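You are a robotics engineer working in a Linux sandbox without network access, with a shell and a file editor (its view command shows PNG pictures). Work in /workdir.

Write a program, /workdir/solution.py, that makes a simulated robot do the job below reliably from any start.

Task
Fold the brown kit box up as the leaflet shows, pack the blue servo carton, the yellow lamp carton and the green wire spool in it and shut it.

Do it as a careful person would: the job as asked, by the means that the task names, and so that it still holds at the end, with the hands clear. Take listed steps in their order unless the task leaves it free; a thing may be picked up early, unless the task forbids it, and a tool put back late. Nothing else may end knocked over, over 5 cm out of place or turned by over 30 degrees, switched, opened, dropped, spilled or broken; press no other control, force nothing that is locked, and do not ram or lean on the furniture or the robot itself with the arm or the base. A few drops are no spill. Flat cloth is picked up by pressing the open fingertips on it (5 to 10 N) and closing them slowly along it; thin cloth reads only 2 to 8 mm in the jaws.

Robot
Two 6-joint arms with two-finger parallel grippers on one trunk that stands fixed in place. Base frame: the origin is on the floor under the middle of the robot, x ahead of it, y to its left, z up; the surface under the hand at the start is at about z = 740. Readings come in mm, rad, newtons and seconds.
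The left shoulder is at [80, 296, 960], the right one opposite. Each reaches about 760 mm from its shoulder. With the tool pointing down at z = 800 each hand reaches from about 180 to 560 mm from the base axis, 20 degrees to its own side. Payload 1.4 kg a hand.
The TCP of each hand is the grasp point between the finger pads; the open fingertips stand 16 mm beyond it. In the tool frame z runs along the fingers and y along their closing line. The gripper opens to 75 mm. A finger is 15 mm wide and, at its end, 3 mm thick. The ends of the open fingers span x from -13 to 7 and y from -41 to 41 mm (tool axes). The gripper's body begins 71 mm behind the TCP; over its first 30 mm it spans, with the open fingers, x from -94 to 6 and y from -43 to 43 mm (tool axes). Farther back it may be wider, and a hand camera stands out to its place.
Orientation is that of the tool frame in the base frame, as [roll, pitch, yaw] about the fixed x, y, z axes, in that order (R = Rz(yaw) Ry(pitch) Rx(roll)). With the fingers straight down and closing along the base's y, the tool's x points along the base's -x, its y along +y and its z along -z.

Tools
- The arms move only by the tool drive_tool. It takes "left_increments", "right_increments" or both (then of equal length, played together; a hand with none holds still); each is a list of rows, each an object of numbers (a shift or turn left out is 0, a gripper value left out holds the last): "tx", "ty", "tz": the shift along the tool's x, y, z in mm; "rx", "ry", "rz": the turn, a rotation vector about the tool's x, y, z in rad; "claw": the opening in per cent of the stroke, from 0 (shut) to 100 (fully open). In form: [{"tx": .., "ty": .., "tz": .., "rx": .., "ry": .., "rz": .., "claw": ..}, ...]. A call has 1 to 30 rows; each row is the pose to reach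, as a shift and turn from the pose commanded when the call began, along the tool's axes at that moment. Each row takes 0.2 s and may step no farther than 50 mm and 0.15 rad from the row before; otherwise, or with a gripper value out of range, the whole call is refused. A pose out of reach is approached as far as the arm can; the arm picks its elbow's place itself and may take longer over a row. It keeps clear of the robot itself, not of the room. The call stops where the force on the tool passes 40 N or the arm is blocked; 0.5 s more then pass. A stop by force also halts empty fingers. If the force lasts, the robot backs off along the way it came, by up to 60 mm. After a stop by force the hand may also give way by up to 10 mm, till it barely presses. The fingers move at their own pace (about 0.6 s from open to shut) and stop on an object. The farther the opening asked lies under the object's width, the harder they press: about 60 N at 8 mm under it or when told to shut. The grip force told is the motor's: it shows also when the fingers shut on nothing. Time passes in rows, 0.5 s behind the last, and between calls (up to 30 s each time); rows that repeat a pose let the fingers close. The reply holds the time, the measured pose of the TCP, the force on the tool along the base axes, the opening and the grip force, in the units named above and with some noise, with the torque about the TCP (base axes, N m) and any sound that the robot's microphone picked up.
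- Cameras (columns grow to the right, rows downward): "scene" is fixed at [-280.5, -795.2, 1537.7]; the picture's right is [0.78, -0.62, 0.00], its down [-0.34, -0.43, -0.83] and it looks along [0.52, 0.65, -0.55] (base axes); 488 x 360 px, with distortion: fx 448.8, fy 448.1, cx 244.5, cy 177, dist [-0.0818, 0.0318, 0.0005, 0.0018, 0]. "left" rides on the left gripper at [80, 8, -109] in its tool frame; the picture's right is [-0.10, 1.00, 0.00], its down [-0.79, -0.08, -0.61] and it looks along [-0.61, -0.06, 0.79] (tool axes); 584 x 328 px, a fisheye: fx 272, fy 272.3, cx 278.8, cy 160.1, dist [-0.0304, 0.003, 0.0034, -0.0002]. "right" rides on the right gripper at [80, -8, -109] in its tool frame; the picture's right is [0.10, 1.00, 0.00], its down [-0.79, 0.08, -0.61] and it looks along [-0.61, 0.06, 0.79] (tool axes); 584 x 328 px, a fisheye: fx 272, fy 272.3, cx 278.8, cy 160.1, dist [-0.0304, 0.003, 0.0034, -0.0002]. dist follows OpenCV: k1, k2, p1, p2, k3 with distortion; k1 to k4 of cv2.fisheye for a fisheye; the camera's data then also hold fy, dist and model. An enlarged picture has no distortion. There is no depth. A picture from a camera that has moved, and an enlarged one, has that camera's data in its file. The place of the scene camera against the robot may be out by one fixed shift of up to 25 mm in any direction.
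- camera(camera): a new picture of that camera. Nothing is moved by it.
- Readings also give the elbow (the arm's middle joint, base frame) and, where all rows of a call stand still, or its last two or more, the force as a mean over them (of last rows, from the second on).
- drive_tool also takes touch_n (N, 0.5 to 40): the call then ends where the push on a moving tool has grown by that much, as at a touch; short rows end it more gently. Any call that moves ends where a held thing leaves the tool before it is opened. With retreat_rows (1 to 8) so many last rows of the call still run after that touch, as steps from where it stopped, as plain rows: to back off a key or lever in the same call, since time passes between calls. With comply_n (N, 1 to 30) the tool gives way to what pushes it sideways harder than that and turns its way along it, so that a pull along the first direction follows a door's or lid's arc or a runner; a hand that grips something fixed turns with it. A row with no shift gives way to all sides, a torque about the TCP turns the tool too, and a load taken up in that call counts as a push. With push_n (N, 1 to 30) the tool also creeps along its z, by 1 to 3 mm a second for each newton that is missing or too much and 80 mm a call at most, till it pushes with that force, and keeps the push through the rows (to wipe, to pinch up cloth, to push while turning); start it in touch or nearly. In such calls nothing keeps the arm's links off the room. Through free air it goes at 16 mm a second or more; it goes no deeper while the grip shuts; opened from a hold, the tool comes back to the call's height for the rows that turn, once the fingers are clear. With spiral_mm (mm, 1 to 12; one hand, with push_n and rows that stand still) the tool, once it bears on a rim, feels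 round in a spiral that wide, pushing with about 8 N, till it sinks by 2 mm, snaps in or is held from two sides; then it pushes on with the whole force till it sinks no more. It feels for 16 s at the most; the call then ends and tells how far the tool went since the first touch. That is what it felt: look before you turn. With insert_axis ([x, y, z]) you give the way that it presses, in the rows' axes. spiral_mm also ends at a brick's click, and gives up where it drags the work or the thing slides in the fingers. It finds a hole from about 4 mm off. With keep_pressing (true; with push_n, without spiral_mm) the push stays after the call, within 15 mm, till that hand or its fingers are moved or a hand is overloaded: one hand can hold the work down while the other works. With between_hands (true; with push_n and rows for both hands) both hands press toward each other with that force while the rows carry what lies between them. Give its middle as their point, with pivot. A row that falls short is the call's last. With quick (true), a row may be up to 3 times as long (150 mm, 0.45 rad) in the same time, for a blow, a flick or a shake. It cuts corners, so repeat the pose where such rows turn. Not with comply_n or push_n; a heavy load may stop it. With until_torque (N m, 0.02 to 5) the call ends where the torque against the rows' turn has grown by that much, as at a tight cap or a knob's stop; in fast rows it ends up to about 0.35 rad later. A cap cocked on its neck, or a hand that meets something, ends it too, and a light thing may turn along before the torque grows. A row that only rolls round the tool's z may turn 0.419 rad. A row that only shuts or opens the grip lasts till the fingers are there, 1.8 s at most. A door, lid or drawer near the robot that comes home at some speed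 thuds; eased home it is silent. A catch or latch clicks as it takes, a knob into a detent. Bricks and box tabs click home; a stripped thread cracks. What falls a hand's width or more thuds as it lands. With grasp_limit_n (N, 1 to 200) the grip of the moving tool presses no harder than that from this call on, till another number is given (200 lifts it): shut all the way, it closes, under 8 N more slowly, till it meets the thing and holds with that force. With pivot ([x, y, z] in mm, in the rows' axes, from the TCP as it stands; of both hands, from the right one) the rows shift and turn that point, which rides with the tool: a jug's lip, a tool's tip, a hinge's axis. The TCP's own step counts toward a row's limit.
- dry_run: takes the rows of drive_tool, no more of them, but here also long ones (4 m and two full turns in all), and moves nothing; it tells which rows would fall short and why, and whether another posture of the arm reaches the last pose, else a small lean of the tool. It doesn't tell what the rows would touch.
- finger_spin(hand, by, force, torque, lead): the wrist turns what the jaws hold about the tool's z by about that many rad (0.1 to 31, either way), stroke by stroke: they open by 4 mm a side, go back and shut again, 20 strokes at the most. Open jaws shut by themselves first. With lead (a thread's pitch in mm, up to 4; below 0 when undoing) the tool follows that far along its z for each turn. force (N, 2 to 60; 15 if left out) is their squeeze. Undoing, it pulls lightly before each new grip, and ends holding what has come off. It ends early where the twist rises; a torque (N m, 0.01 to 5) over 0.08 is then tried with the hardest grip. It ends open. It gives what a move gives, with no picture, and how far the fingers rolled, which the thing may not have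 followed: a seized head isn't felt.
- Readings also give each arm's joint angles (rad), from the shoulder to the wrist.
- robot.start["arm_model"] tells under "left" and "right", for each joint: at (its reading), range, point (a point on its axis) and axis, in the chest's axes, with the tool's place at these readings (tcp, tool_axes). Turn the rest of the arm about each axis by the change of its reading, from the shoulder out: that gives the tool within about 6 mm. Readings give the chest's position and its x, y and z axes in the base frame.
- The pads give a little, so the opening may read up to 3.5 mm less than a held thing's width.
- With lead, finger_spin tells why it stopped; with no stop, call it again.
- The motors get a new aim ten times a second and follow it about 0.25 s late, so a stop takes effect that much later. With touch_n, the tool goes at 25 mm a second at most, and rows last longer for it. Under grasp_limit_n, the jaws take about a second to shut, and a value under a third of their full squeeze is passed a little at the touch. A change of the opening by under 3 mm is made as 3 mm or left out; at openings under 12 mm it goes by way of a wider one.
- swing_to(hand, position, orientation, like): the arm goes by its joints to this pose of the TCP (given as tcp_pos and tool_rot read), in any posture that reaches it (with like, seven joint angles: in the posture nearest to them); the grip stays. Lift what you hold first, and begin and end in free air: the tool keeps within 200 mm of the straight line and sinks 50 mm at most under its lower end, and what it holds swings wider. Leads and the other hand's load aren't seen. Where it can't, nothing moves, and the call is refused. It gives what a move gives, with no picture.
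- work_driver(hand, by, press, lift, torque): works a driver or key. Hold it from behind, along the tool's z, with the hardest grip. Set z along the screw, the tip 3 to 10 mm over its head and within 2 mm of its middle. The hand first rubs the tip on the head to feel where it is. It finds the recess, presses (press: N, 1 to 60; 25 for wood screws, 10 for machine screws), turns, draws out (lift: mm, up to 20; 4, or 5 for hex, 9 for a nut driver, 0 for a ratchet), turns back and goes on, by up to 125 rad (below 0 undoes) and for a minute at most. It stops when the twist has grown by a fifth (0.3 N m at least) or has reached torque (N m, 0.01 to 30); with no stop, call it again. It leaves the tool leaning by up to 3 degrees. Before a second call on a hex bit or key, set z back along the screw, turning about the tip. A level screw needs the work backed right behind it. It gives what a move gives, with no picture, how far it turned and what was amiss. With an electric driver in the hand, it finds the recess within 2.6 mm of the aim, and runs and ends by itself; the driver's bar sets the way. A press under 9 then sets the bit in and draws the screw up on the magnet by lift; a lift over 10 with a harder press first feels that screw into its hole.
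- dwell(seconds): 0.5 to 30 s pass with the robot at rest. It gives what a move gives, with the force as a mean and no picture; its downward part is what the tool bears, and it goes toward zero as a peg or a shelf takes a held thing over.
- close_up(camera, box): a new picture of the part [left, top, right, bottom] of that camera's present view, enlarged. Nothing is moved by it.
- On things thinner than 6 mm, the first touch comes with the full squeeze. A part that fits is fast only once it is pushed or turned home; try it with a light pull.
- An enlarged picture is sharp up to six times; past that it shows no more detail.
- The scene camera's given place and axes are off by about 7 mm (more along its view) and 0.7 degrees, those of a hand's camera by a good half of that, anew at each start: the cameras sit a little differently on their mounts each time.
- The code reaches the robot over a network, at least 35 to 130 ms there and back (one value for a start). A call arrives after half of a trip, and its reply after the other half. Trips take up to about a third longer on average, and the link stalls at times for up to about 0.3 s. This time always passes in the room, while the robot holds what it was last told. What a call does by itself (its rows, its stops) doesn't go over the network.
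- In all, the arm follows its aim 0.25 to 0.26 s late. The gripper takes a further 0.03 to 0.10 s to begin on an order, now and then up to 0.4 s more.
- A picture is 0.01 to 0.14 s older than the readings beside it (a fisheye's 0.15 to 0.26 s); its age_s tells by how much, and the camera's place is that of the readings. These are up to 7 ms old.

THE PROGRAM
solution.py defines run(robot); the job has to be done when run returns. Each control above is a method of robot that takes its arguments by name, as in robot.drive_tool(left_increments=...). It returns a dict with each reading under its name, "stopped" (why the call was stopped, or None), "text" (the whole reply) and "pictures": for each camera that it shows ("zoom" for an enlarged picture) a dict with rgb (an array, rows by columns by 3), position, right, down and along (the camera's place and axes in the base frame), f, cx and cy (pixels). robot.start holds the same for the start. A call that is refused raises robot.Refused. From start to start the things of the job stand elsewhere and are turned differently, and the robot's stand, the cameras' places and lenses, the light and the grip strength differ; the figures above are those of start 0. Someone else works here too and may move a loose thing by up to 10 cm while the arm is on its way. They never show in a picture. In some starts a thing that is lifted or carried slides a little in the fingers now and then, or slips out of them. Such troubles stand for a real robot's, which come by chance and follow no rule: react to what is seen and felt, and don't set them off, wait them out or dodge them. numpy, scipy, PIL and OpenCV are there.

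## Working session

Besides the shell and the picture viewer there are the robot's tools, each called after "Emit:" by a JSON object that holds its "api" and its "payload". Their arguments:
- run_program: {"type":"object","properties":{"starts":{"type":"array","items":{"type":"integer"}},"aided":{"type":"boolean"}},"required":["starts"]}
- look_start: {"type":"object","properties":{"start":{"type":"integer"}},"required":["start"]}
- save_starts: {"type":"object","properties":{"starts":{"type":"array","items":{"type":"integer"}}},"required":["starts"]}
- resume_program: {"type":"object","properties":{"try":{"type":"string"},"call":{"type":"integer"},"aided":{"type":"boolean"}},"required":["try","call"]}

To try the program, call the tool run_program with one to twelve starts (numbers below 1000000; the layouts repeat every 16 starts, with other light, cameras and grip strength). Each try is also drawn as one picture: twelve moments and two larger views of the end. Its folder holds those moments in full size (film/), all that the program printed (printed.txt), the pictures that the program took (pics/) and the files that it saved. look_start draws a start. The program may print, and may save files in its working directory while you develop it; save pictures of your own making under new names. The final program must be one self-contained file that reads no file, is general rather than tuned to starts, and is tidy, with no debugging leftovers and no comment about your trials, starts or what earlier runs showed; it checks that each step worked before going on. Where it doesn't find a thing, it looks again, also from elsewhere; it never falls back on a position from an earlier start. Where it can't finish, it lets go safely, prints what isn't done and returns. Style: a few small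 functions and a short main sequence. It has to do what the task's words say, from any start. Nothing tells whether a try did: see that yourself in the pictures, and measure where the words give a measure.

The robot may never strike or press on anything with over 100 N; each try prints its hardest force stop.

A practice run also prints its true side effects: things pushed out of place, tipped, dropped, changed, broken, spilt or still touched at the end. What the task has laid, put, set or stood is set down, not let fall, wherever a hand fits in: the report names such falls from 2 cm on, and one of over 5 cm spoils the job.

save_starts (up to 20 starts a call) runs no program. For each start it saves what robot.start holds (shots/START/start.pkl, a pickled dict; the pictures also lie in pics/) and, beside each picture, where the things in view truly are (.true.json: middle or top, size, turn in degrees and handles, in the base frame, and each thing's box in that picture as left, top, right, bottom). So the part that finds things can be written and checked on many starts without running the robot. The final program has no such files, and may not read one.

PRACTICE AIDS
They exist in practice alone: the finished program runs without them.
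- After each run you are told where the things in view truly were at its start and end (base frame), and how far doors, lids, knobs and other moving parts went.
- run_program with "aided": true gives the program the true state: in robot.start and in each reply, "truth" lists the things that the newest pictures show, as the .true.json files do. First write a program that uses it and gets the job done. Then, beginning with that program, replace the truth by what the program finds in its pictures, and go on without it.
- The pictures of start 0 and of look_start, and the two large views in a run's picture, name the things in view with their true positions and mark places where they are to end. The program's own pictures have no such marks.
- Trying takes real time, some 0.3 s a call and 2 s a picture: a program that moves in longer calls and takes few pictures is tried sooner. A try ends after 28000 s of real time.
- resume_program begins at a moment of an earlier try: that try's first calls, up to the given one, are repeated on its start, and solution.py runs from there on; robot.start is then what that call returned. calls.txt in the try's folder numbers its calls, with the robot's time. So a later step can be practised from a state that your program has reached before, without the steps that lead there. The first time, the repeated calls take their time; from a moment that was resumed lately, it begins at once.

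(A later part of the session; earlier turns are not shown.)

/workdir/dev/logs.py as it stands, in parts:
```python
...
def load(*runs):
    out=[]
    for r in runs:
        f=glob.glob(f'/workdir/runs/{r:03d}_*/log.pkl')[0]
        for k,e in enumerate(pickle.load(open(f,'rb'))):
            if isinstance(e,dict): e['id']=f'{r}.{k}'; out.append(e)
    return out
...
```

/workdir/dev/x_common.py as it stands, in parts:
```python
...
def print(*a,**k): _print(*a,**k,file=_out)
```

```bash
cd /workdir/dev; cat p5_survey.py
```

```text
# ---------------------------------------------------------------- surveying the table

# Points on the leaflet's sheet, across and up from the middle of its foot: its brown drawings, and paper between them.
LEAFLET_LEAN = frame(rotation=rot(X, 62))
DRAWINGS = [(u, v, 0) for u in (-150, -50, 51, 152) for v in (222, 140)] + [(u, 52, 0) for u in (-150, -24, 128)]
PAPER = [(u, v, 0) for u in (-150, -100, -50, 0, 50, 100, 150) for v in (182, 97)] + [(u, 52, 0) for u in (-91, 45, 75, 185)] + [
    (u, v, 0) for u in (-201, 201) for v in (30, 170, 250)] + [(u, 270, 0) for u in (60, 110, 160)]
ITEMS = {"blue servo carton": (60, 42, 22), "yellow lamp carton": (70, 36, 20), "green wire spool": (46, 46, 22)}
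CELLS = np.stack([*np.mgrid[100:900:8, -720:720:8], np.full((100, 180), TABLE_Z)], -1)
MIDDLE = level(450, 0, 0, TABLE_Z)


def seek(rig, name, find, views):
    """What a function finds in the views; where it finds nothing, the hands look where it last was, then all over the table."""
    for attempt, hand in enumerate(rig.hands * 7):
        found = find(views)
        if found is not None:
            return found
        if name in rig.things and attempt < 4:
            poses, _ = viewpoints(hand, rig.things[name].pose[None, :3, 3], 230, 380, 30)
        else:
            poses, _ = viewpoints(hand, apply(MIDDLE, rig.random.uniform((-150, -350, 0), (200, 350, 0), (1, 3))), 330, 520, 40)
        poses = poses[(poses[:, 2, 3] > 1030) | ("leaflet" in rig.things)]
        if len(poses):
            hand.travel(poses[(poses @ hand.mount)[:20, 2, 2].argmin()], 75)
            views.append(hand.view())
    raise Trouble(f"the {name} is nowhere to be seen")


def find_leaflet(rig, views, around, spread):
    points, weights = apply(LEAFLET_LEAN, DRAWINGS + PAPER), np.r_[[1.0] * len(DRAWINGS), [-len(DRAWINGS) / len(PAPER)] * len(PAPER)]
    pose = seek(rig, "leaflet", lambda views: locate(rig, views, points, weights, around, spread), views)
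    rig.things["leaflet"] = Block(pose @ LEAFLET_LEAN, (-213, 0, -100), (213, 300, 3))
    return pose


def coloured_rims(name):
    """Points round the lower and upper rim of an item's coloured part, in a frame under its middle."""
    length, width, height = ITEMS[name]
    rim = 0.83 * rot(Z, np.arange(0, 360, 15)) @ X if "spool" in name else np.c_[(*grid((-1, 1), (-1, 1)), [0] * 4)]
    return np.vstack([rim * (length / 2, width / 2, 0) + z * Z for z in (1, height)])


def whole_patch(view, colour, point):
    """The pixels of a colour round a point; None if they are few, or cut off by an arm or the picture's rim."""
    _, labels = cv2.connectedComponents(cv2.dilate(view.colours[colour].astype(np.uint8), np.ones((5, 5), np.uint8)))
    near = view.read(labels, point + np.c_[(*grid(*[np.arange(-36, 37, 3)] * 2), np.zeros(625))])
    patch = np.isin(labels, np.flatnonzero(np.bincount(near, near > 0) > 20))
    if (patch & view.colours[colour]).sum() < 60 or not view.clear[patch].all():
        return None
    return np.argwhere(patch & view.colours[colour])[:, ::-1]


def find_item(rig, name, views):
    """An item's pose, from how far its patch of colour reaches in all directions; None where the views do not show it."""
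    colour, rims, cells = name.split()[0], coloured_rims(name), CELLS + 12 * Z
    votes = sum(view.read(view.colours[colour], cells) for view in views) / (sum(view.shows(cells) for view in views) + 0.2 * len(views))
    ways, votes = (rot(Z, np.arange(0, 360, 15)) @ X)[:, :2].T, cv2.blur(votes, (7, 7))
    for _ in range(3):
        spot = cells.reshape(-1, 3)[votes.argmax()]
        votes[norm(cells - spot, axis=-1) < 90] = 0
        patches = [(norm(view.camera[:3, 3] - spot) / view.picture["f"], view, (patch @ ways).max(0))
                   for view in views for patch in [whole_patch(view, colour, spot)] if patch is not None]

        def misfit(poses):
            return np.mean([size * abs((view.pixels(apply(poses, rims)) @ ways).max(-2) - reach).mean(-1)
                            for size, view, reach in sorted(patches, key=lambda patch: patch[0])[:2]], 0)

        if patches:
            pose = search(rig, lambda poses: -misfit(poses), level(*spot[:2], 0, TABLE_Z + CARD / 2), (30, 30, 90), 1000)
            print('item', name, len(patches), where(pose), misfit(pose).round(1))
            if misfit(pose) < 4.5:
                return pose
    return None


def note_item(rig, name, pose):
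    length, width, height = ITEMS[name]
    rig.things[name] = Block(pose, (-length / 2, -width / 2, 0), (length / 2, width / 2, height))


def table_edge(rig, views):
    """A frame on the table's near edge, with x across the table, from where the views show the dark floor."""
    cells = CELLS[::2, 30:-30:2].reshape(-1, 3)
    votes = np.sign(sum(view.read(2.0 * np.any(list(view.colours.values()), 0) - 1, cells) for view in views))
    return search(rig, lambda poses: (apply(inv(poses), cells)[..., 0] > 0) @ votes, level(250, 0, 0, TABLE_Z), (350, 0, 80), 600)


def far_apart(hand, count):
    """Poses with a good view of the blank, in postures that differ as much as they can."""
    box = hand.rig.box
    poses, q = viewpoints(hand, apply(box.pose, surface(box, 40)), 220, 340, 55)
    told = np.array([np.linalg.slogdet(information(hand.sight(pose), box)[-6:, -6:] + np.eye(6) / 100)[1] for pose in poses[:200]])
    good = np.argsort(-told)[:max(count, len(told) // 3)]
    chosen = list(good[:1])
    while len(chosen) < min(count, len(good)):
        chosen.append(good[norm(q[good, None] - q[chosen], axis=-1).min(1).argmax()])
    return poses[sorted(chosen, key=lambda n: q[n, 5])]


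def shoot_blank(hand):
    """Views of the blank from several postures, each with the arm's reading; the camera's mount is fitted on the way."""
    shots, share = [], 0
    hand.other.park()
    for pose in far_apart(hand, 7):
        hand.travel(pose, 75)
        shots.append((hand, hand.reading(), hand.view()))
        log_view(hand, shots[-1][2], None)
        if share < 0.74:
            fingers = hand.rig.robot.close_up(camera=hand.side, box=[170, 90, 380, 300])["pictures"]["zoom"]
            hand.mount, share = max((hand.mount, share), fit_mount(fingers, hand.mount, hand.opening()), key=lambda fit: fit[1])
    return shots


def fit_blank(view, pose, loose):
    """Fit the flat blank near a pose, and the camera, to a view; None if that fails."""
    fit = None if pose is None else fit_box(view, Box(pose), np.r_[loose[:3], [0.01] * len(CREASES), loose[3:]])
    return fit if fit and fit.beats(70, 2) else None


def adjust(rig, sightings):
    """Fit the arms' errors and the blank's pose to the cameras' poses as seen from the blank; gives each view's misfit."""
    def residual(x):
        for hand, own in zip(rig.hands, x[4:].reshape(2, 9)):
            hand.chain.correct(np.radians(own[:6]), own[6:], x[3])
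        blank, errors = rig.box.pose @ level(*x[:3]), []
        for hand, reading, fit in sightings:
            off = log6(inv(fit.camera) @ fit.box.pose @ inv(blank) @ hand.pose(reading) @ hand.mount)
            doubt = np.linalg.cholesky(fit.covariance[-6:, -6:] + np.diag(np.square(CAMERA_DOUBT)))
            errors.append(np.linalg.solve(doubt, np.r_[off[:3], np.degrees(off[3:])]))
        return np.ravel(errors)

    spread = np.r_[60, 60, 20, 1, [0.3, 0.3, 0.3, 3, 3, 3, 3, 3, 3] * 2]
    x = 0 * spread
    for scale in (15, 5, 2.5):
        x = robust_fit(residual, x, spread, scale, 3, 1)[0]
    misfits = norm(residual(x * spread).reshape(-1, 6), axis=1)
    rig.box = rig.box.at(rig.box.pose @ level(*(x * spread)[:3]))
    print('adjust', len(sightings), where(rig.box.pose), (x * spread)[3:], misfits)
    return misfits


def learn_offsets(rig, shots):
    """Calibrate both arms from their shots; True if enough of these then agree."""
    for slack in (1, 0.4):
        sightings = []
        for hand, reading, view in shots:
            view.camera = hand.pose(reading) @ hand.mount
            pose = locate_box(rig, [view], rig.box, (120, 120, 30)) if slack == 1 else rig.box.pose
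            fit = fit_blank(view, pose, np.r_[0.01, 0.01, 0.01, slack * np.array([25, 25, 25, 5, 5, 5])])
            sightings += [(hand, reading, fit)] * bool(fit)
        misfits = adjust(rig, sightings) if sightings else []
    agreeing = [hand for (hand, *_), misfit in zip(sightings, misfits) if misfit < 6]
    return all(agreeing.count(hand) >= 5 for hand in rig.hands)


def calibrate(rig):
    """Learn the readings' errors from views of the flat blank; gives these views."""
    for _ in range(3):
        shots = [shot for hand in rig.hands for shot in shoot_blank(hand)]
        agreed = learn_offsets(rig, shots)
        for hand in rig.hands:
            hand.goal = hand.pose()
        if agreed:
            return [view for *_, view in shots]
    raise Trouble("the hands cannot be calibrated")


def survey(rig):
    """Find the blank and the leaflet, calibrate the arms, and find the table's edge and the items."""
    picture = rig.robot.start["pictures"]["scene"]
    scene = View(picture, camera_pose(picture), np.vstack([hand.balls() for hand in rig.hands]), table_grey(picture["rgb"]))
    views = [scene, *(hand.view() for hand in rig.hands)]
    rig.box = Box(seek(rig, "box", lambda views: locate_box(rig, views, Box(MIDDLE), (300, 400, 180)), views))
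    fit = fit_blank(scene, locate_box(rig, [scene], rig.box, (120, 120, 30)), (20, 20, 2, 12, 12, 12, 0.7, 0.7, 0.7))
    if fit:
        rig.box, scene.camera = fit.box, fit.camera
    leaflet = find_leaflet(rig, [scene], MIDDLE @ level(100, 0, 0), (450, 650, 180))
    print('first', leaflet[:2, 3], yaw_of(leaflet).round(), rig.box.pose[:2, 3], yaw_of(rig.box.pose).round())
    views = calibrate(rig)
    leaflet = find_leaflet(rig, views, leaflet, (130, 130, 20))
    print('leaflet', leaflet[:2, 3], yaw_of(leaflet).round())
    for name in ITEMS:
        note_item(rig, name, seek(rig, name, lambda views: find_item(rig, name, views), views))
    rig.edge = table_edge(rig, views)
```

```bash
cd /workdir/dev; grep -n "^def \|^[A-Z_]* = " old_p6_060.py; sed -n '/^def carrying/,/^# ------.*two hands/p' old_p6_060.py; sed -n '/^def better_way/,/^def take_place/p' old_p6_060.py; sed -n '/^RAISE =/,/^def roll_front/p' old_p6_060.py; cat sim.py
```

```text
5:DOWN = rot(Y, 180)
6:TIP = np.array([-1.0, 0.0, TIP_Z])
7:HOLD = -17.0 * Z
9:STATIONS = {"right side": (410, -60, 155), "left side": (380, -60, 150), "left back ear": (400, -60, 148), "right front ear": (400, -60, 148),
22:def leanings(tilts):
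29:def holding(rig, low=(-60, -55), high=(60, 55)):
40:def pair_up(hand, stages, paths, ease, cost, hold, best):
56:def share_out(rig, stages, work, hold=None, least=-np.inf):
66:def place_of(box):
70:def room_at(rig, places):
80:def way_to(rig, place):
92:def better_way(rig, work, hold, station, merit):
110:def arrange(rig, work, hold, station):
131:def take_place(rig, work, plan):
139:def take_places(rig, work, hold, station):
155:def leave(hand, *poses):
164:def set_of(peak):
169:def low_corner(turns):
174:def pry(rig, name):
215:def finger_points(opening):
222:def carrying(rig, name, peak=0, shift=np.zeros(3)):
246:def carry(rig, name, work, plan):
262:def slide(rig, place):
281:def turn_up(rig, name):
288:def ease_of_turning(rig, name):
298:FRONT = ("front wall", "wall top", "inner wall")
299:LOCKED = dict.fromkeys((*FRONT, *SIDES, "right front ear", "left front ear"), 89.5)
302:def from_above(stages):
308:def bend(hand, stages, most, hold=HOLD, share=0.7):
328:def touching(box, name, spots, turns):
341:def push(rig, name, peak, touch, spring, cost):
361:def push_side(rig, name, peak):
368:def push_ear(rig, name):
385:def twist(rig, name, peak):
419:RAISE = (((0, 26, 2), (-112, 7), 42, 0, (0, 0)), ((0, 26, 2), (-84, 8), 42, 0, (0, 0)),
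424:WRAP = (((90, 60, 10), (28, 62), 42, 40, (0, -6)), ((90, 74, 12), (35, 54), 28, 42, (-1, -8)),
430:def roll_front(rig):
def carrying(rig, name, peak=0, shift=np.zeros(3)):
    """The work of pinching a side and turning it to a peak angle, or of sliding the box by it by a shift (x, y, yaw)."""
    (low, high), random, rest, count = BOUNDS[name], rig.random, rig.box.angles[name], 4000
    tips = random.uniform((8, low[1] + 10, 0), (high[0] - 10, high[1] - 10, 0), (count, 3))
    lean, hold = random.uniform((-60, rest), (60, max(rest + 10, min(rest + 48, 90))), (count, 2)).T
    grips = frame(tips, rot(Z, lean) @ rot(Y, -90) @ rot(Z, random.choice((90, 270), count))) @ frame(-TIP)
    short = np.radians(hold - rest)
    around = frame(np.c_[high[0] * (np.cos(short) - 1), 0 * short, np.minimum(10 - high[0] * np.sin(short), 0)]) @ grips
    keep = apply(rig.box.frame(name, hold) @ around, finger_points(44))[..., 2].min(1) > TABLE_Z + 0.5
    hold, grips, around = hold[keep], grips[keep], around[keep]
    last = np.maximum(rest, set_of(np.maximum(hold, peak)))

    def stages_for(box):
        states = [box.at(level(*(place_of(box) + share * shift), TABLE_Z)) for share in np.linspace(0, 1, 4)]
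        held = [(state, np.maximum(hold, peak * share)) for state, share in zip(states, (0, 0.7, 0.85, 1))] + [(states[-1], last)]
        first, end, away = box.frame(name, hold), states[-1].frame(name, last), frame(65 * X)
        return [Stage(box, first @ away @ around, 44), Stage(box, first @ around, 44),
                *(Stage(state.folded({name: angle.mean()}), state.frame(name, angle) @ grips, CARD) for state, angle in held),
                *(Stage(states[-1].folded({name: last.mean()}), end @ back @ grips, 30) for back in (np.eye(4), away))]

    cost = abs(lean) / 150 + tips[:, 0] / 200 + (tips[:, 0] - 29).clip(0) / 10
    return Work(stages_for, [name, "table"], cost[keep] + (hold - rest) / 100)


def carry(rig, name, work, plan):
    hand = plan.hand
    hand.other.park()
    above, around, *held, opened, away = take_place(rig, work, plan)
    hand.move(above.pose, around.pose)
    hand.drive(linger(hand.plan(around.pose, 20), 1) + hand.plan(held[0].pose, 0, step=12) + hand.plan(held[0].pose, 0)[-1:] * 3)
    trace(hand, f'pinched {name} {apply(inv(truth(rig).frame(name)) @ held[0].pose, TIP)} {(inv(rig.box.pose) @ held[0].pose)[:3, 2].round(2).tolist()}')
    done = hand.move(*(stage.pose for stage in held), force=-3 * Z)
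    trace(hand, 'carried')
    if not done:
        raise Trouble("the box cannot be carried by its side")
    hand.drive(linger(hand.plan(opened.pose, 30), 2) + hand.plan(away.pose))
    rig.box = away.box
    review(hand, {name: away.box.angles[name]})


def slide(rig, place):
    """Take the box by a raised side and slide it to a place, in as many goes as that needs."""
    for _ in range(6):
        way = place - place_of(rig.box)
        if norm(way / (1, 1, 0.5)) < 14:
            return
        for share in np.array([1, 0.5, 0.3]) / np.ceil(abs(way[2]) / 70 + 0.01):
            works = [(name, carrying(rig, name, shift=share * way)) for name in SIDES if rig.box.angles[name] > RAISED]
            plan, name, work = max(((share_out(rig, work.stages_for(rig.box), work), name, work) for name, work in works), key=lambda option: option[0].merit)
            if plan.merit > 0:
                break
        if not plan.hand:
            raise Trouble("the box cannot be slid")
        print('SLIDE', (share * way).round(), name, plan.hand.side, round(plan.merit, 2))
        carry(rig, name, work, plan)
        if share > 0.9:
            return


def turn_up(rig, name):
    """Pinch a side that has been pried up and turn it past upright."""
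    print('TURN', name)
    work = carrying(rig, name, 115)
    carry(rig, name, work, arrange(rig, work, None, STATIONS[name]))


def ease_of_turning(rig, name):
    """The merit of turning a side up where the box stands, once it has been pried."""
    pried = copy(rig)
    pried.box = rig.box.folded({name: RAISED + 3})
    work = carrying(pried, name, 115)
    return share_out(rig, work.stages_for(pried.box), work).merit


# ---------------------------------------------------------------- moves of two hands
def better_way(rig, work, hold, station, merit):
    """The way to a place near the station where a piece of work has more than this merit; None if there is none."""
    offsets = rig.random.normal(0, (45, 70, 20), (600, 3)) * np.linspace(0, 2, 600)[:, None]
    free, overhang = room_at(rig, station + offsets)
    cost = norm(offsets / (250, 350, 130), axis=1) + overhang / 800 + (50 - free).clip(0) / 120
    stages, best = work.stages_for(rig.box), None
    for judged, n in enumerate([n for n in np.argsort(cost) if free[n] > 14][:200]):
        pose = level(*(station + offsets[n]), TABLE_Z)
        moved = [stage._replace(box=stage.box.at(pose), pose=pose @ inv(rig.box.pose) @ stage.pose) for stage in stages]
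        plan = share_out(rig, moved, work, hold, max(merit, -1.5))
        way = way_to(rig, station + offsets[n]) if plan.hand else None
        if way is not None:
            best, merit = way, plan.merit + 0.1
        if best is not None and merit > 0.5 - judged / 80:
            break
    return best


def arrange(rig, work, hold, station):
    """Plan a piece of work. Where the box stands badly for it, it is slid to a better place first, and items in the way are put aside."""
    loose = sorted((name for name in ITEMS if not packed(rig, name)), key=lambda name: norm(rig.things[name].pose[:2, 3] - station[:2]))
    movable, slid = max(rig.box.angles[name] for name in SIDES) > RAISED, 0
    while True:
        plan = share_out(rig, work.stages_for(rig.box), work, hold)
        poor = plan.merit < (-0.3 if not slid else -9)
        way = better_way(rig, work, hold, np.array(station), plan.merit + 0.3) if poor and movable and slid < 3 else None
        print('  plan', where(rig.box.pose), round(plan.merit, 2), plan.hand and plan.hand.side, 'way', way if way is None else way.round().tolist())
        if way is not None:
            slid += 1
            for place in way:
                slide(rig, place)
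        elif plan.hand:
            return plan
        elif loose:
            put_aside(rig, loose.pop(0), station)
        else:
            raise Trouble("the work is out of reach")


def take_place(rig, work, plan):
RAISE = (((0, 26, 2), (-112, 7), 42, 0, (0, 0)), ((0, 26, 2), (-84, 8), 42, 0, (0, 0)),
         ((8, 40, 6), (-68, 26), 44, 0, (1.5, 0.7)), ((18, 45, 8), (-57, 47), 46, 0, (2, 1)),
         ((35, 47, 8), (-38, 63), 50, 25, (2, 1)), ((52, 48, 8), (-15, 70), 54, 50, (1.5, 0)),
         ((66, 52, 9), (3, 70), 55, 46, (1.5, -1.8)), ((75, 54, 9), (12, 70), 54, 44, (2, -2.5)),
         ((83, 54, 9), (19, 69), 52, 42, (3.5, -3)), ((90, 54, 9), (25, 67), 50, 41, (5, -4)), ((90, 54, 9), (26, 65), 48, 40, (4, -6)))
WRAP = (((90, 60, 10), (28, 62), 42, 40, (0, -6)), ((90, 74, 12), (35, 54), 28, 42, (-1, -8)),
        ((90, 86, 20), (38, 42), 15, 41, (-1, -9)), ((90, 90, 36), (35, 31), 7, 37, (-1, -9)),
        ((90, 90, 50), (31, 24), 3, 32, (0, -9)), ((90, 90, 64), (24, 18), 0, 25, (0, -9)),
        ((90, 90, 78), (16, 14), 0, 17, (0, -6)), ((90, 90, 90), (3, 12), 0, 0, (0, -3)))


def roll_front(rig):
"""kinematic dry run of the whole job on a layout"""
from top import *
import time,traceback
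LEAF[4]=level(429,-334,215,740); LEAF[13]=level(296,-399,213,740)
def setup(i):
    rig=world(i); rig.edge=LEAF[i]@level(0,-388,90) if i!=13 else level(237,0,312,740); rig.robot.r['text']='click'
    for h in rig.hands: h.mount=h.mount
    return rig
def observe(hand): hand.rig.doubt=dict.fromkeys(CREASES,1.); return True
S.observe=observe; S.inspect=lambda h,*n:observe(h); S.look_for=lambda h,n:True; S.mark=lambda rig,tag:OUT.append(f'MARK {tag} t{rig.robot.t:.0f} cpu{time.process_time()-T0[0]:.0f}'); S.trace=lambda *a:None
op=Hand.opening
def opening(h):
    w=op(h)
    if w<1 and hasattr(h,'goal'):
        for n in ITEMS:
            if n in h.rig.things and norm(h.rig.things[n].pose[:3,3]-h.goal[:3,3])<35: return ITEMS[n][1]
    return w
Hand.opening=opening
OUT=[]; T0=[0]
S.print=lambda *a,**k:OUT.append(' '.join(map(str,a)))
def brief():
    s=''
    for l in OUT:
        w=l.split()
        if w[0] in('PRY','PUSH','TURN','ROLL','RAISE','TWIST','SHUT','SEAT','SQUEEZE'): s+=' '+w[0][:2]+''.join(x[0] for x in w[1:] if not x.isdigit())
        elif w[0]=='plan': s+=':'+('X' if w[2]=='-inf' else '%.1f%s'%(float(w[2]),w[3][0]))+('' if w[-1]=='None' else '>'+str([int(v) for v in eval(l.split('way ')[1])[-1]]).replace(' ',''))
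        elif w[0]=='SLIDE': s+='~'
        elif w[0]=='TRANSFER': s+=f' T{w[1][0]}{w[4]}'
        elif w[0] in('TROUBLE','FAIL'): s+=' !'+l[:70]+'!'
        elif w[0]=='MARK' and w[1]=='end': s+=' '+l
    return s
if __name__=='__main__':
  for i in map(int,sys.argv[1:]):
    OUT.clear(); T0[0]=time.process_time(); rig=setup(i); ims=[]
    try:
        for step in (fold_sides,fold_front,fold_lid,fill,shut): step(rig); ims.append(drig(rig,i))
    except Trouble as e: OUT.append(f'FAIL {e}')
    except Exception: traceback.print_exc()
    S.mark(rig,'end'); open(f'sim_{i}.txt','w').write('\n'.join(OUT)); print(i,brief(),flush=True); pickle.dump(ims+[drig(rig,i)],open(f'sim_{i}.pkl','wb'))
```

```bash
cd /workdir/dev; ls ../runs | tail -32 | tr '\n' ' '; cat > an40.py <<'E'
import pickle,sys
K=['right side','left side','right front ear','left front ear','right back ear','left back ear','front wall','wall top','inner wall','back wall','lid','right lid wing','left lid wing','lid flap']
for run in sys.argv[1:]:
    L=pickle.load(open(f'/workdir/runs/{run}/log.pkl','rb')); last=None; print(run,'  rs ls rfe lfe rbe lbe fw wt iw bw l rw lw fl')
    for n,e in enumerate(L):
        a=e['true'][1]; v=[a[k] for k in K]
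        if a['front wall']>20 and (last is None or max(abs(x-y) for x,y in zip(v,last))>0.6): print(n,round(e['clock']),' '.join(f'{x:5.1f}' for x in v)); last=v
E
python3 an40.py 059_start0 059_start2 058_start10 055_start0 054_start0 2>&1 | head -90
```

```text
051_start2 052_start2 053_start2 054_start2 055_start2 056_start0 056_start1 056_start10 056_start13 056_start14 056_start15 056_start3 056_start4 056_start5 056_start6 056_start7 056_start9 057_start1 057_start13 057_start4 057_start6 058_start10 058_start2 058_start3 058_start6 059_start0 059_start10 059_start2 059_start3 060_start10 061_start3 062_start0 059_start0   rs ls rfe lfe rbe lbe fw wt iw bw l rw lw fl
60 701  88.6  88.6  89.6  89.6  94.9  87.9  89.6  76.7 102.2   0.0  -0.0   0.1   0.2   0.0
63 741  88.6  88.6  89.6  89.6  94.8  87.9  89.6  76.7 102.2   0.0   0.0   0.2   0.3   2.8
65 762  88.6  88.6  89.6  89.6  94.8  87.9  89.6  76.7 102.2  -0.0   0.0   0.2   0.3  30.2
70 840  88.5  88.6  89.7  89.6  94.8  89.3  89.6  76.8 102.2  89.3  18.6   0.2   0.2  29.5
71 848  88.5  88.6  89.7  89.6  94.8  89.3  89.6  76.8 102.2  42.5  18.6   0.2   0.2  30.8
75 889  88.6  90.9  89.7  89.6  94.8  89.3  89.6  77.0 102.0  41.7  18.3   0.2   0.2  30.8
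77 900  88.7  90.8  89.6  89.6  94.8  89.3  89.4  80.6  98.5  41.4  18.3   0.2   0.2  30.8
78 932  88.7  90.8  89.6  89.6  94.8  89.2  89.5  80.6  98.4  40.4  17.2  86.5   0.2  30.6
79 969  88.7  90.8  89.6  89.6  94.8  89.2  89.5  80.6  98.4  42.4  17.2  86.5   0.2  30.6
80 981  88.7  91.6  89.7  89.6  94.7  89.2  89.5  80.6  98.4  42.3  17.2  86.5   0.2  30.6
82 1002  91.6  91.6  89.6  89.6  94.7  89.2  89.5  80.6  98.4  41.8  17.1  86.5   0.2  30.6
85 1042  91.5  91.6  89.6  89.6  94.7  89.2  89.5  80.6  98.4  39.5  17.7  86.5  86.4  17.1
86 1054  91.5  91.6  89.6  89.6  94.7  89.1  89.5  80.6  98.4  40.7  17.7  86.5  86.4  17.1
90 1104  91.6  91.5  89.6  89.6  94.7  89.1  89.5  80.6  98.4  39.3  19.6  86.5  86.4 115.0
92 1127  91.6  91.5  89.6  89.6  94.7  89.1  89.5  80.6  98.4  39.1  18.0  86.5  86.4 115.0
93 1138  91.6  91.5  89.6  89.6  94.7  89.1  89.5  80.6  98.4  39.1  18.0  86.5  86.4  61.0
101 1269  91.4  91.3  90.0  90.1  94.9  89.2  89.5  80.8  98.3  -0.1  86.4  83.9  83.4 172.0
102 1277  91.4  91.3  90.0  90.1  94.9  89.2  89.5  80.8  98.3  27.6  56.5  83.9  83.4 172.0
103 1288  91.6  91.3  90.0  90.1  94.8  90.3  89.5  81.0  98.1  82.9 -56.9  83.8  83.4 172.0
105 1302  91.6  91.2  90.0  90.1  94.8  89.2  89.5  81.0  98.0  31.7  80.5  83.8  83.4 172.0
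106 1308  91.6  91.2  90.0  90.1  94.8  89.2  89.5  81.0  98.0  18.0  41.2  83.8  83.4 172.0
108 1328  91.6  91.2  90.0  90.1  94.8  89.0  89.5  81.0  98.0  15.2  27.9  83.8  83.4 172.0
109 1340  91.5  91.2  90.0  90.1  94.7  88.8  89.5  81.1  98.0   3.4  66.6  83.8  83.4 172.0
110 1345  91.5  91.1  90.0  90.1  94.7  88.8  89.5  81.1  98.0   4.9  71.8  83.8  83.4 172.0
111 1355  91.5  91.1  90.0  90.1  94.7  88.6  89.5  81.1  97.9  17.2  27.5  83.8  83.4 172.0
059_start2   rs ls rfe lfe rbe lbe fw wt iw bw l rw lw fl
75 887  88.3  88.4  89.6  89.6  94.5  84.9  89.8  69.8 108.2   0.1  -0.1   0.1   0.1   0.0
83 963  89.0  88.4  89.6  89.6  94.5  84.9  89.7  69.9 107.8   0.0  -0.0   0.1   0.1   0.0
86 1028  88.9  88.9  89.6  89.6  94.4  84.8  89.4  84.1  95.0   0.1  -0.1   0.1   0.1   0.0
89 1068  88.9  88.9  89.6  89.6  94.4  84.8  89.4  84.0  95.0  -0.0   0.0   0.1   0.1  13.8
91 1090  88.9  88.9  89.6  89.6  94.0  84.5  89.4  84.0  95.1  -0.0  -0.0   0.1   0.2  37.2
94 1140  88.9  88.9  89.6  89.6  94.0  85.6  89.4  84.0  95.1  89.7  23.7   0.1   0.2  36.0
95 1188  88.9  88.9  89.6  89.6  94.0  85.6  89.4  84.0  95.1  43.4  23.7   0.1   0.2  36.0
96 1204  88.9  91.6  89.6  89.6  94.0  88.0  89.4  84.0  95.1  41.9  23.2   0.1   0.2  36.0
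98 1230  90.7  91.6  89.6  89.6  94.0  88.0  89.4  84.0  95.1  41.7  23.2   0.1   0.2  36.0
103 1298  90.7  91.6  89.6  89.6  93.9  88.0  89.4  84.0  95.1  43.6  19.2 148.3   0.2  36.0
104 1309  90.7  91.6  89.6  89.6  93.9  88.0  89.4  84.0  95.1  43.6  18.9  86.2   0.2  36.0
108 1382  90.7  90.9  89.6  89.6  93.9  87.3  89.4  84.0  95.1  42.1  18.9  86.2   0.2  36.0
111 1428  90.6  90.9  89.6  89.6  93.9  87.2  89.4  84.0  95.1  43.8  17.6  86.2  86.7  22.3
113 1453  90.6  90.9  89.6  89.6  93.9  87.4  89.4  84.0  95.1  43.8  16.6  86.2  86.7  22.3
114 1466  91.6  90.9  89.6  89.6  93.9  87.3  89.4  83.9  95.2  42.9  17.3  86.2  86.7  22.3
117 1512  91.5  90.8  89.6  89.6  93.9  87.0  89.4  83.9  95.2  38.9  23.5  86.1  86.7 112.9
118 1525  91.5  90.8  89.6  89.6  93.9  87.0  89.4  83.9  95.2  38.9  22.9  86.1  86.7 112.9
119 1538  91.6  90.8  89.6  89.6  93.9  87.0  89.4  83.9  95.2  38.8  22.6  86.1  86.7  58.7
142 1819  91.4  90.5  90.0  90.1  93.7  86.7  89.4  84.0  95.1  40.8  74.3  82.6  82.1 172.0
143 1828  91.4  90.5  90.0  90.1  93.7  86.8  89.4  84.0  95.1  42.0  73.1  82.6  82.0 172.0
144 1839  91.6  90.5  90.0  90.1  93.7  88.6  89.4  84.0  95.1  71.8 -37.1  82.6  82.0 172.0
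146 1854  91.6  90.4  90.0  90.1  93.7  85.6  89.4  84.0  95.1  13.0  89.3  82.6  82.0 172.0
147 1859  91.6  90.4  90.0  90.1  93.7  86.1  89.4  84.0  95.1  35.3  52.9  82.6  82.0 172.0
149 1877  91.6  90.4  90.0  90.1  93.6  85.9  89.4  83.9  95.2  25.8  18.3  82.5  82.0 172.0
150 1886  91.5  90.4  90.0  90.1  93.6  85.6  89.4  83.9  95.2  -0.1  77.3  82.5  82.0 172.0
151 1892  91.5  90.4  90.0  90.1  93.6  85.6  89.4  83.9  95.2  -0.2  94.6  82.5  82.0 172.0
152 1905  91.5  90.3  90.0  90.1  93.6  85.5  89.4  83.9  95.2  14.8  26.8  82.5  82.0 172.0
058_start10   rs ls rfe lfe rbe lbe fw wt iw bw l rw lw fl
63 721  84.9  84.6  88.5  82.8  93.6  76.9  50.4  57.0  43.6   0.2  -0.2   0.1   0.1   0.0
66 786  84.9  84.6  88.0  82.9  93.6  76.9  50.7  57.1  52.0   0.2  -0.2   0.1   0.1   0.0
69 855  89.1  89.1  89.6  89.6  93.4  76.8  89.4  87.3  91.9   0.1  -0.1   0.1   0.1   0.0
73 899  89.1  89.1  89.6  89.6  93.4  76.8  89.4  87.3  91.9   0.0  -0.0   0.3   0.2  16.6
75 921  89.0  89.1  89.6  89.6  93.2  76.6  89.4  87.3  91.9  -0.0   0.0   0.3   0.2  38.0
77 943  89.8  89.1  89.6  89.6  93.2  76.6  89.4  87.3  91.9  -0.1   0.0   0.3   0.2  38.0
80 999  89.7  89.0  89.6  89.6  93.1  77.9  89.4  87.5  91.6  14.2  67.3   0.2   0.2  37.2
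82 1017  89.7  89.0  89.6  89.6  93.1  77.9  89.4  87.5  91.6   4.5  67.3   0.2   0.2  37.2
83 1061  89.7  89.1  89.6  89.6  93.1  84.8  89.4  87.5  91.6  16.6  71.4   0.2   0.2  30.5
85 1081  89.6  89.1  89.6  89.6  93.1  77.9  89.4  87.5  91.6   4.6  71.3   0.2   0.2  30.5
86 1118  89.6  89.1  89.6  89.6  93.1  81.0  89.4  87.5  91.6  14.8  71.4   0.2   0.2  30.5
Traceback (most recent call last):
  File "/workdir/dev/an40.py", line 4, in <module>
    L=pickle.load(open(f'/workdir/runs/{run}/log.pkl','rb')); last=None; print(run,'  rs ls rfe lfe rbe lbe fw wt iw bw l rw lw fl')
                  ~~~~^^^^^^^^^^^^^^^^^^^^^^^^^^^^^^^^^^^^^
FileNotFoundError: [Errno 2] No such file or directory: '/workdir/runs/055_start0/log.pkl'
```

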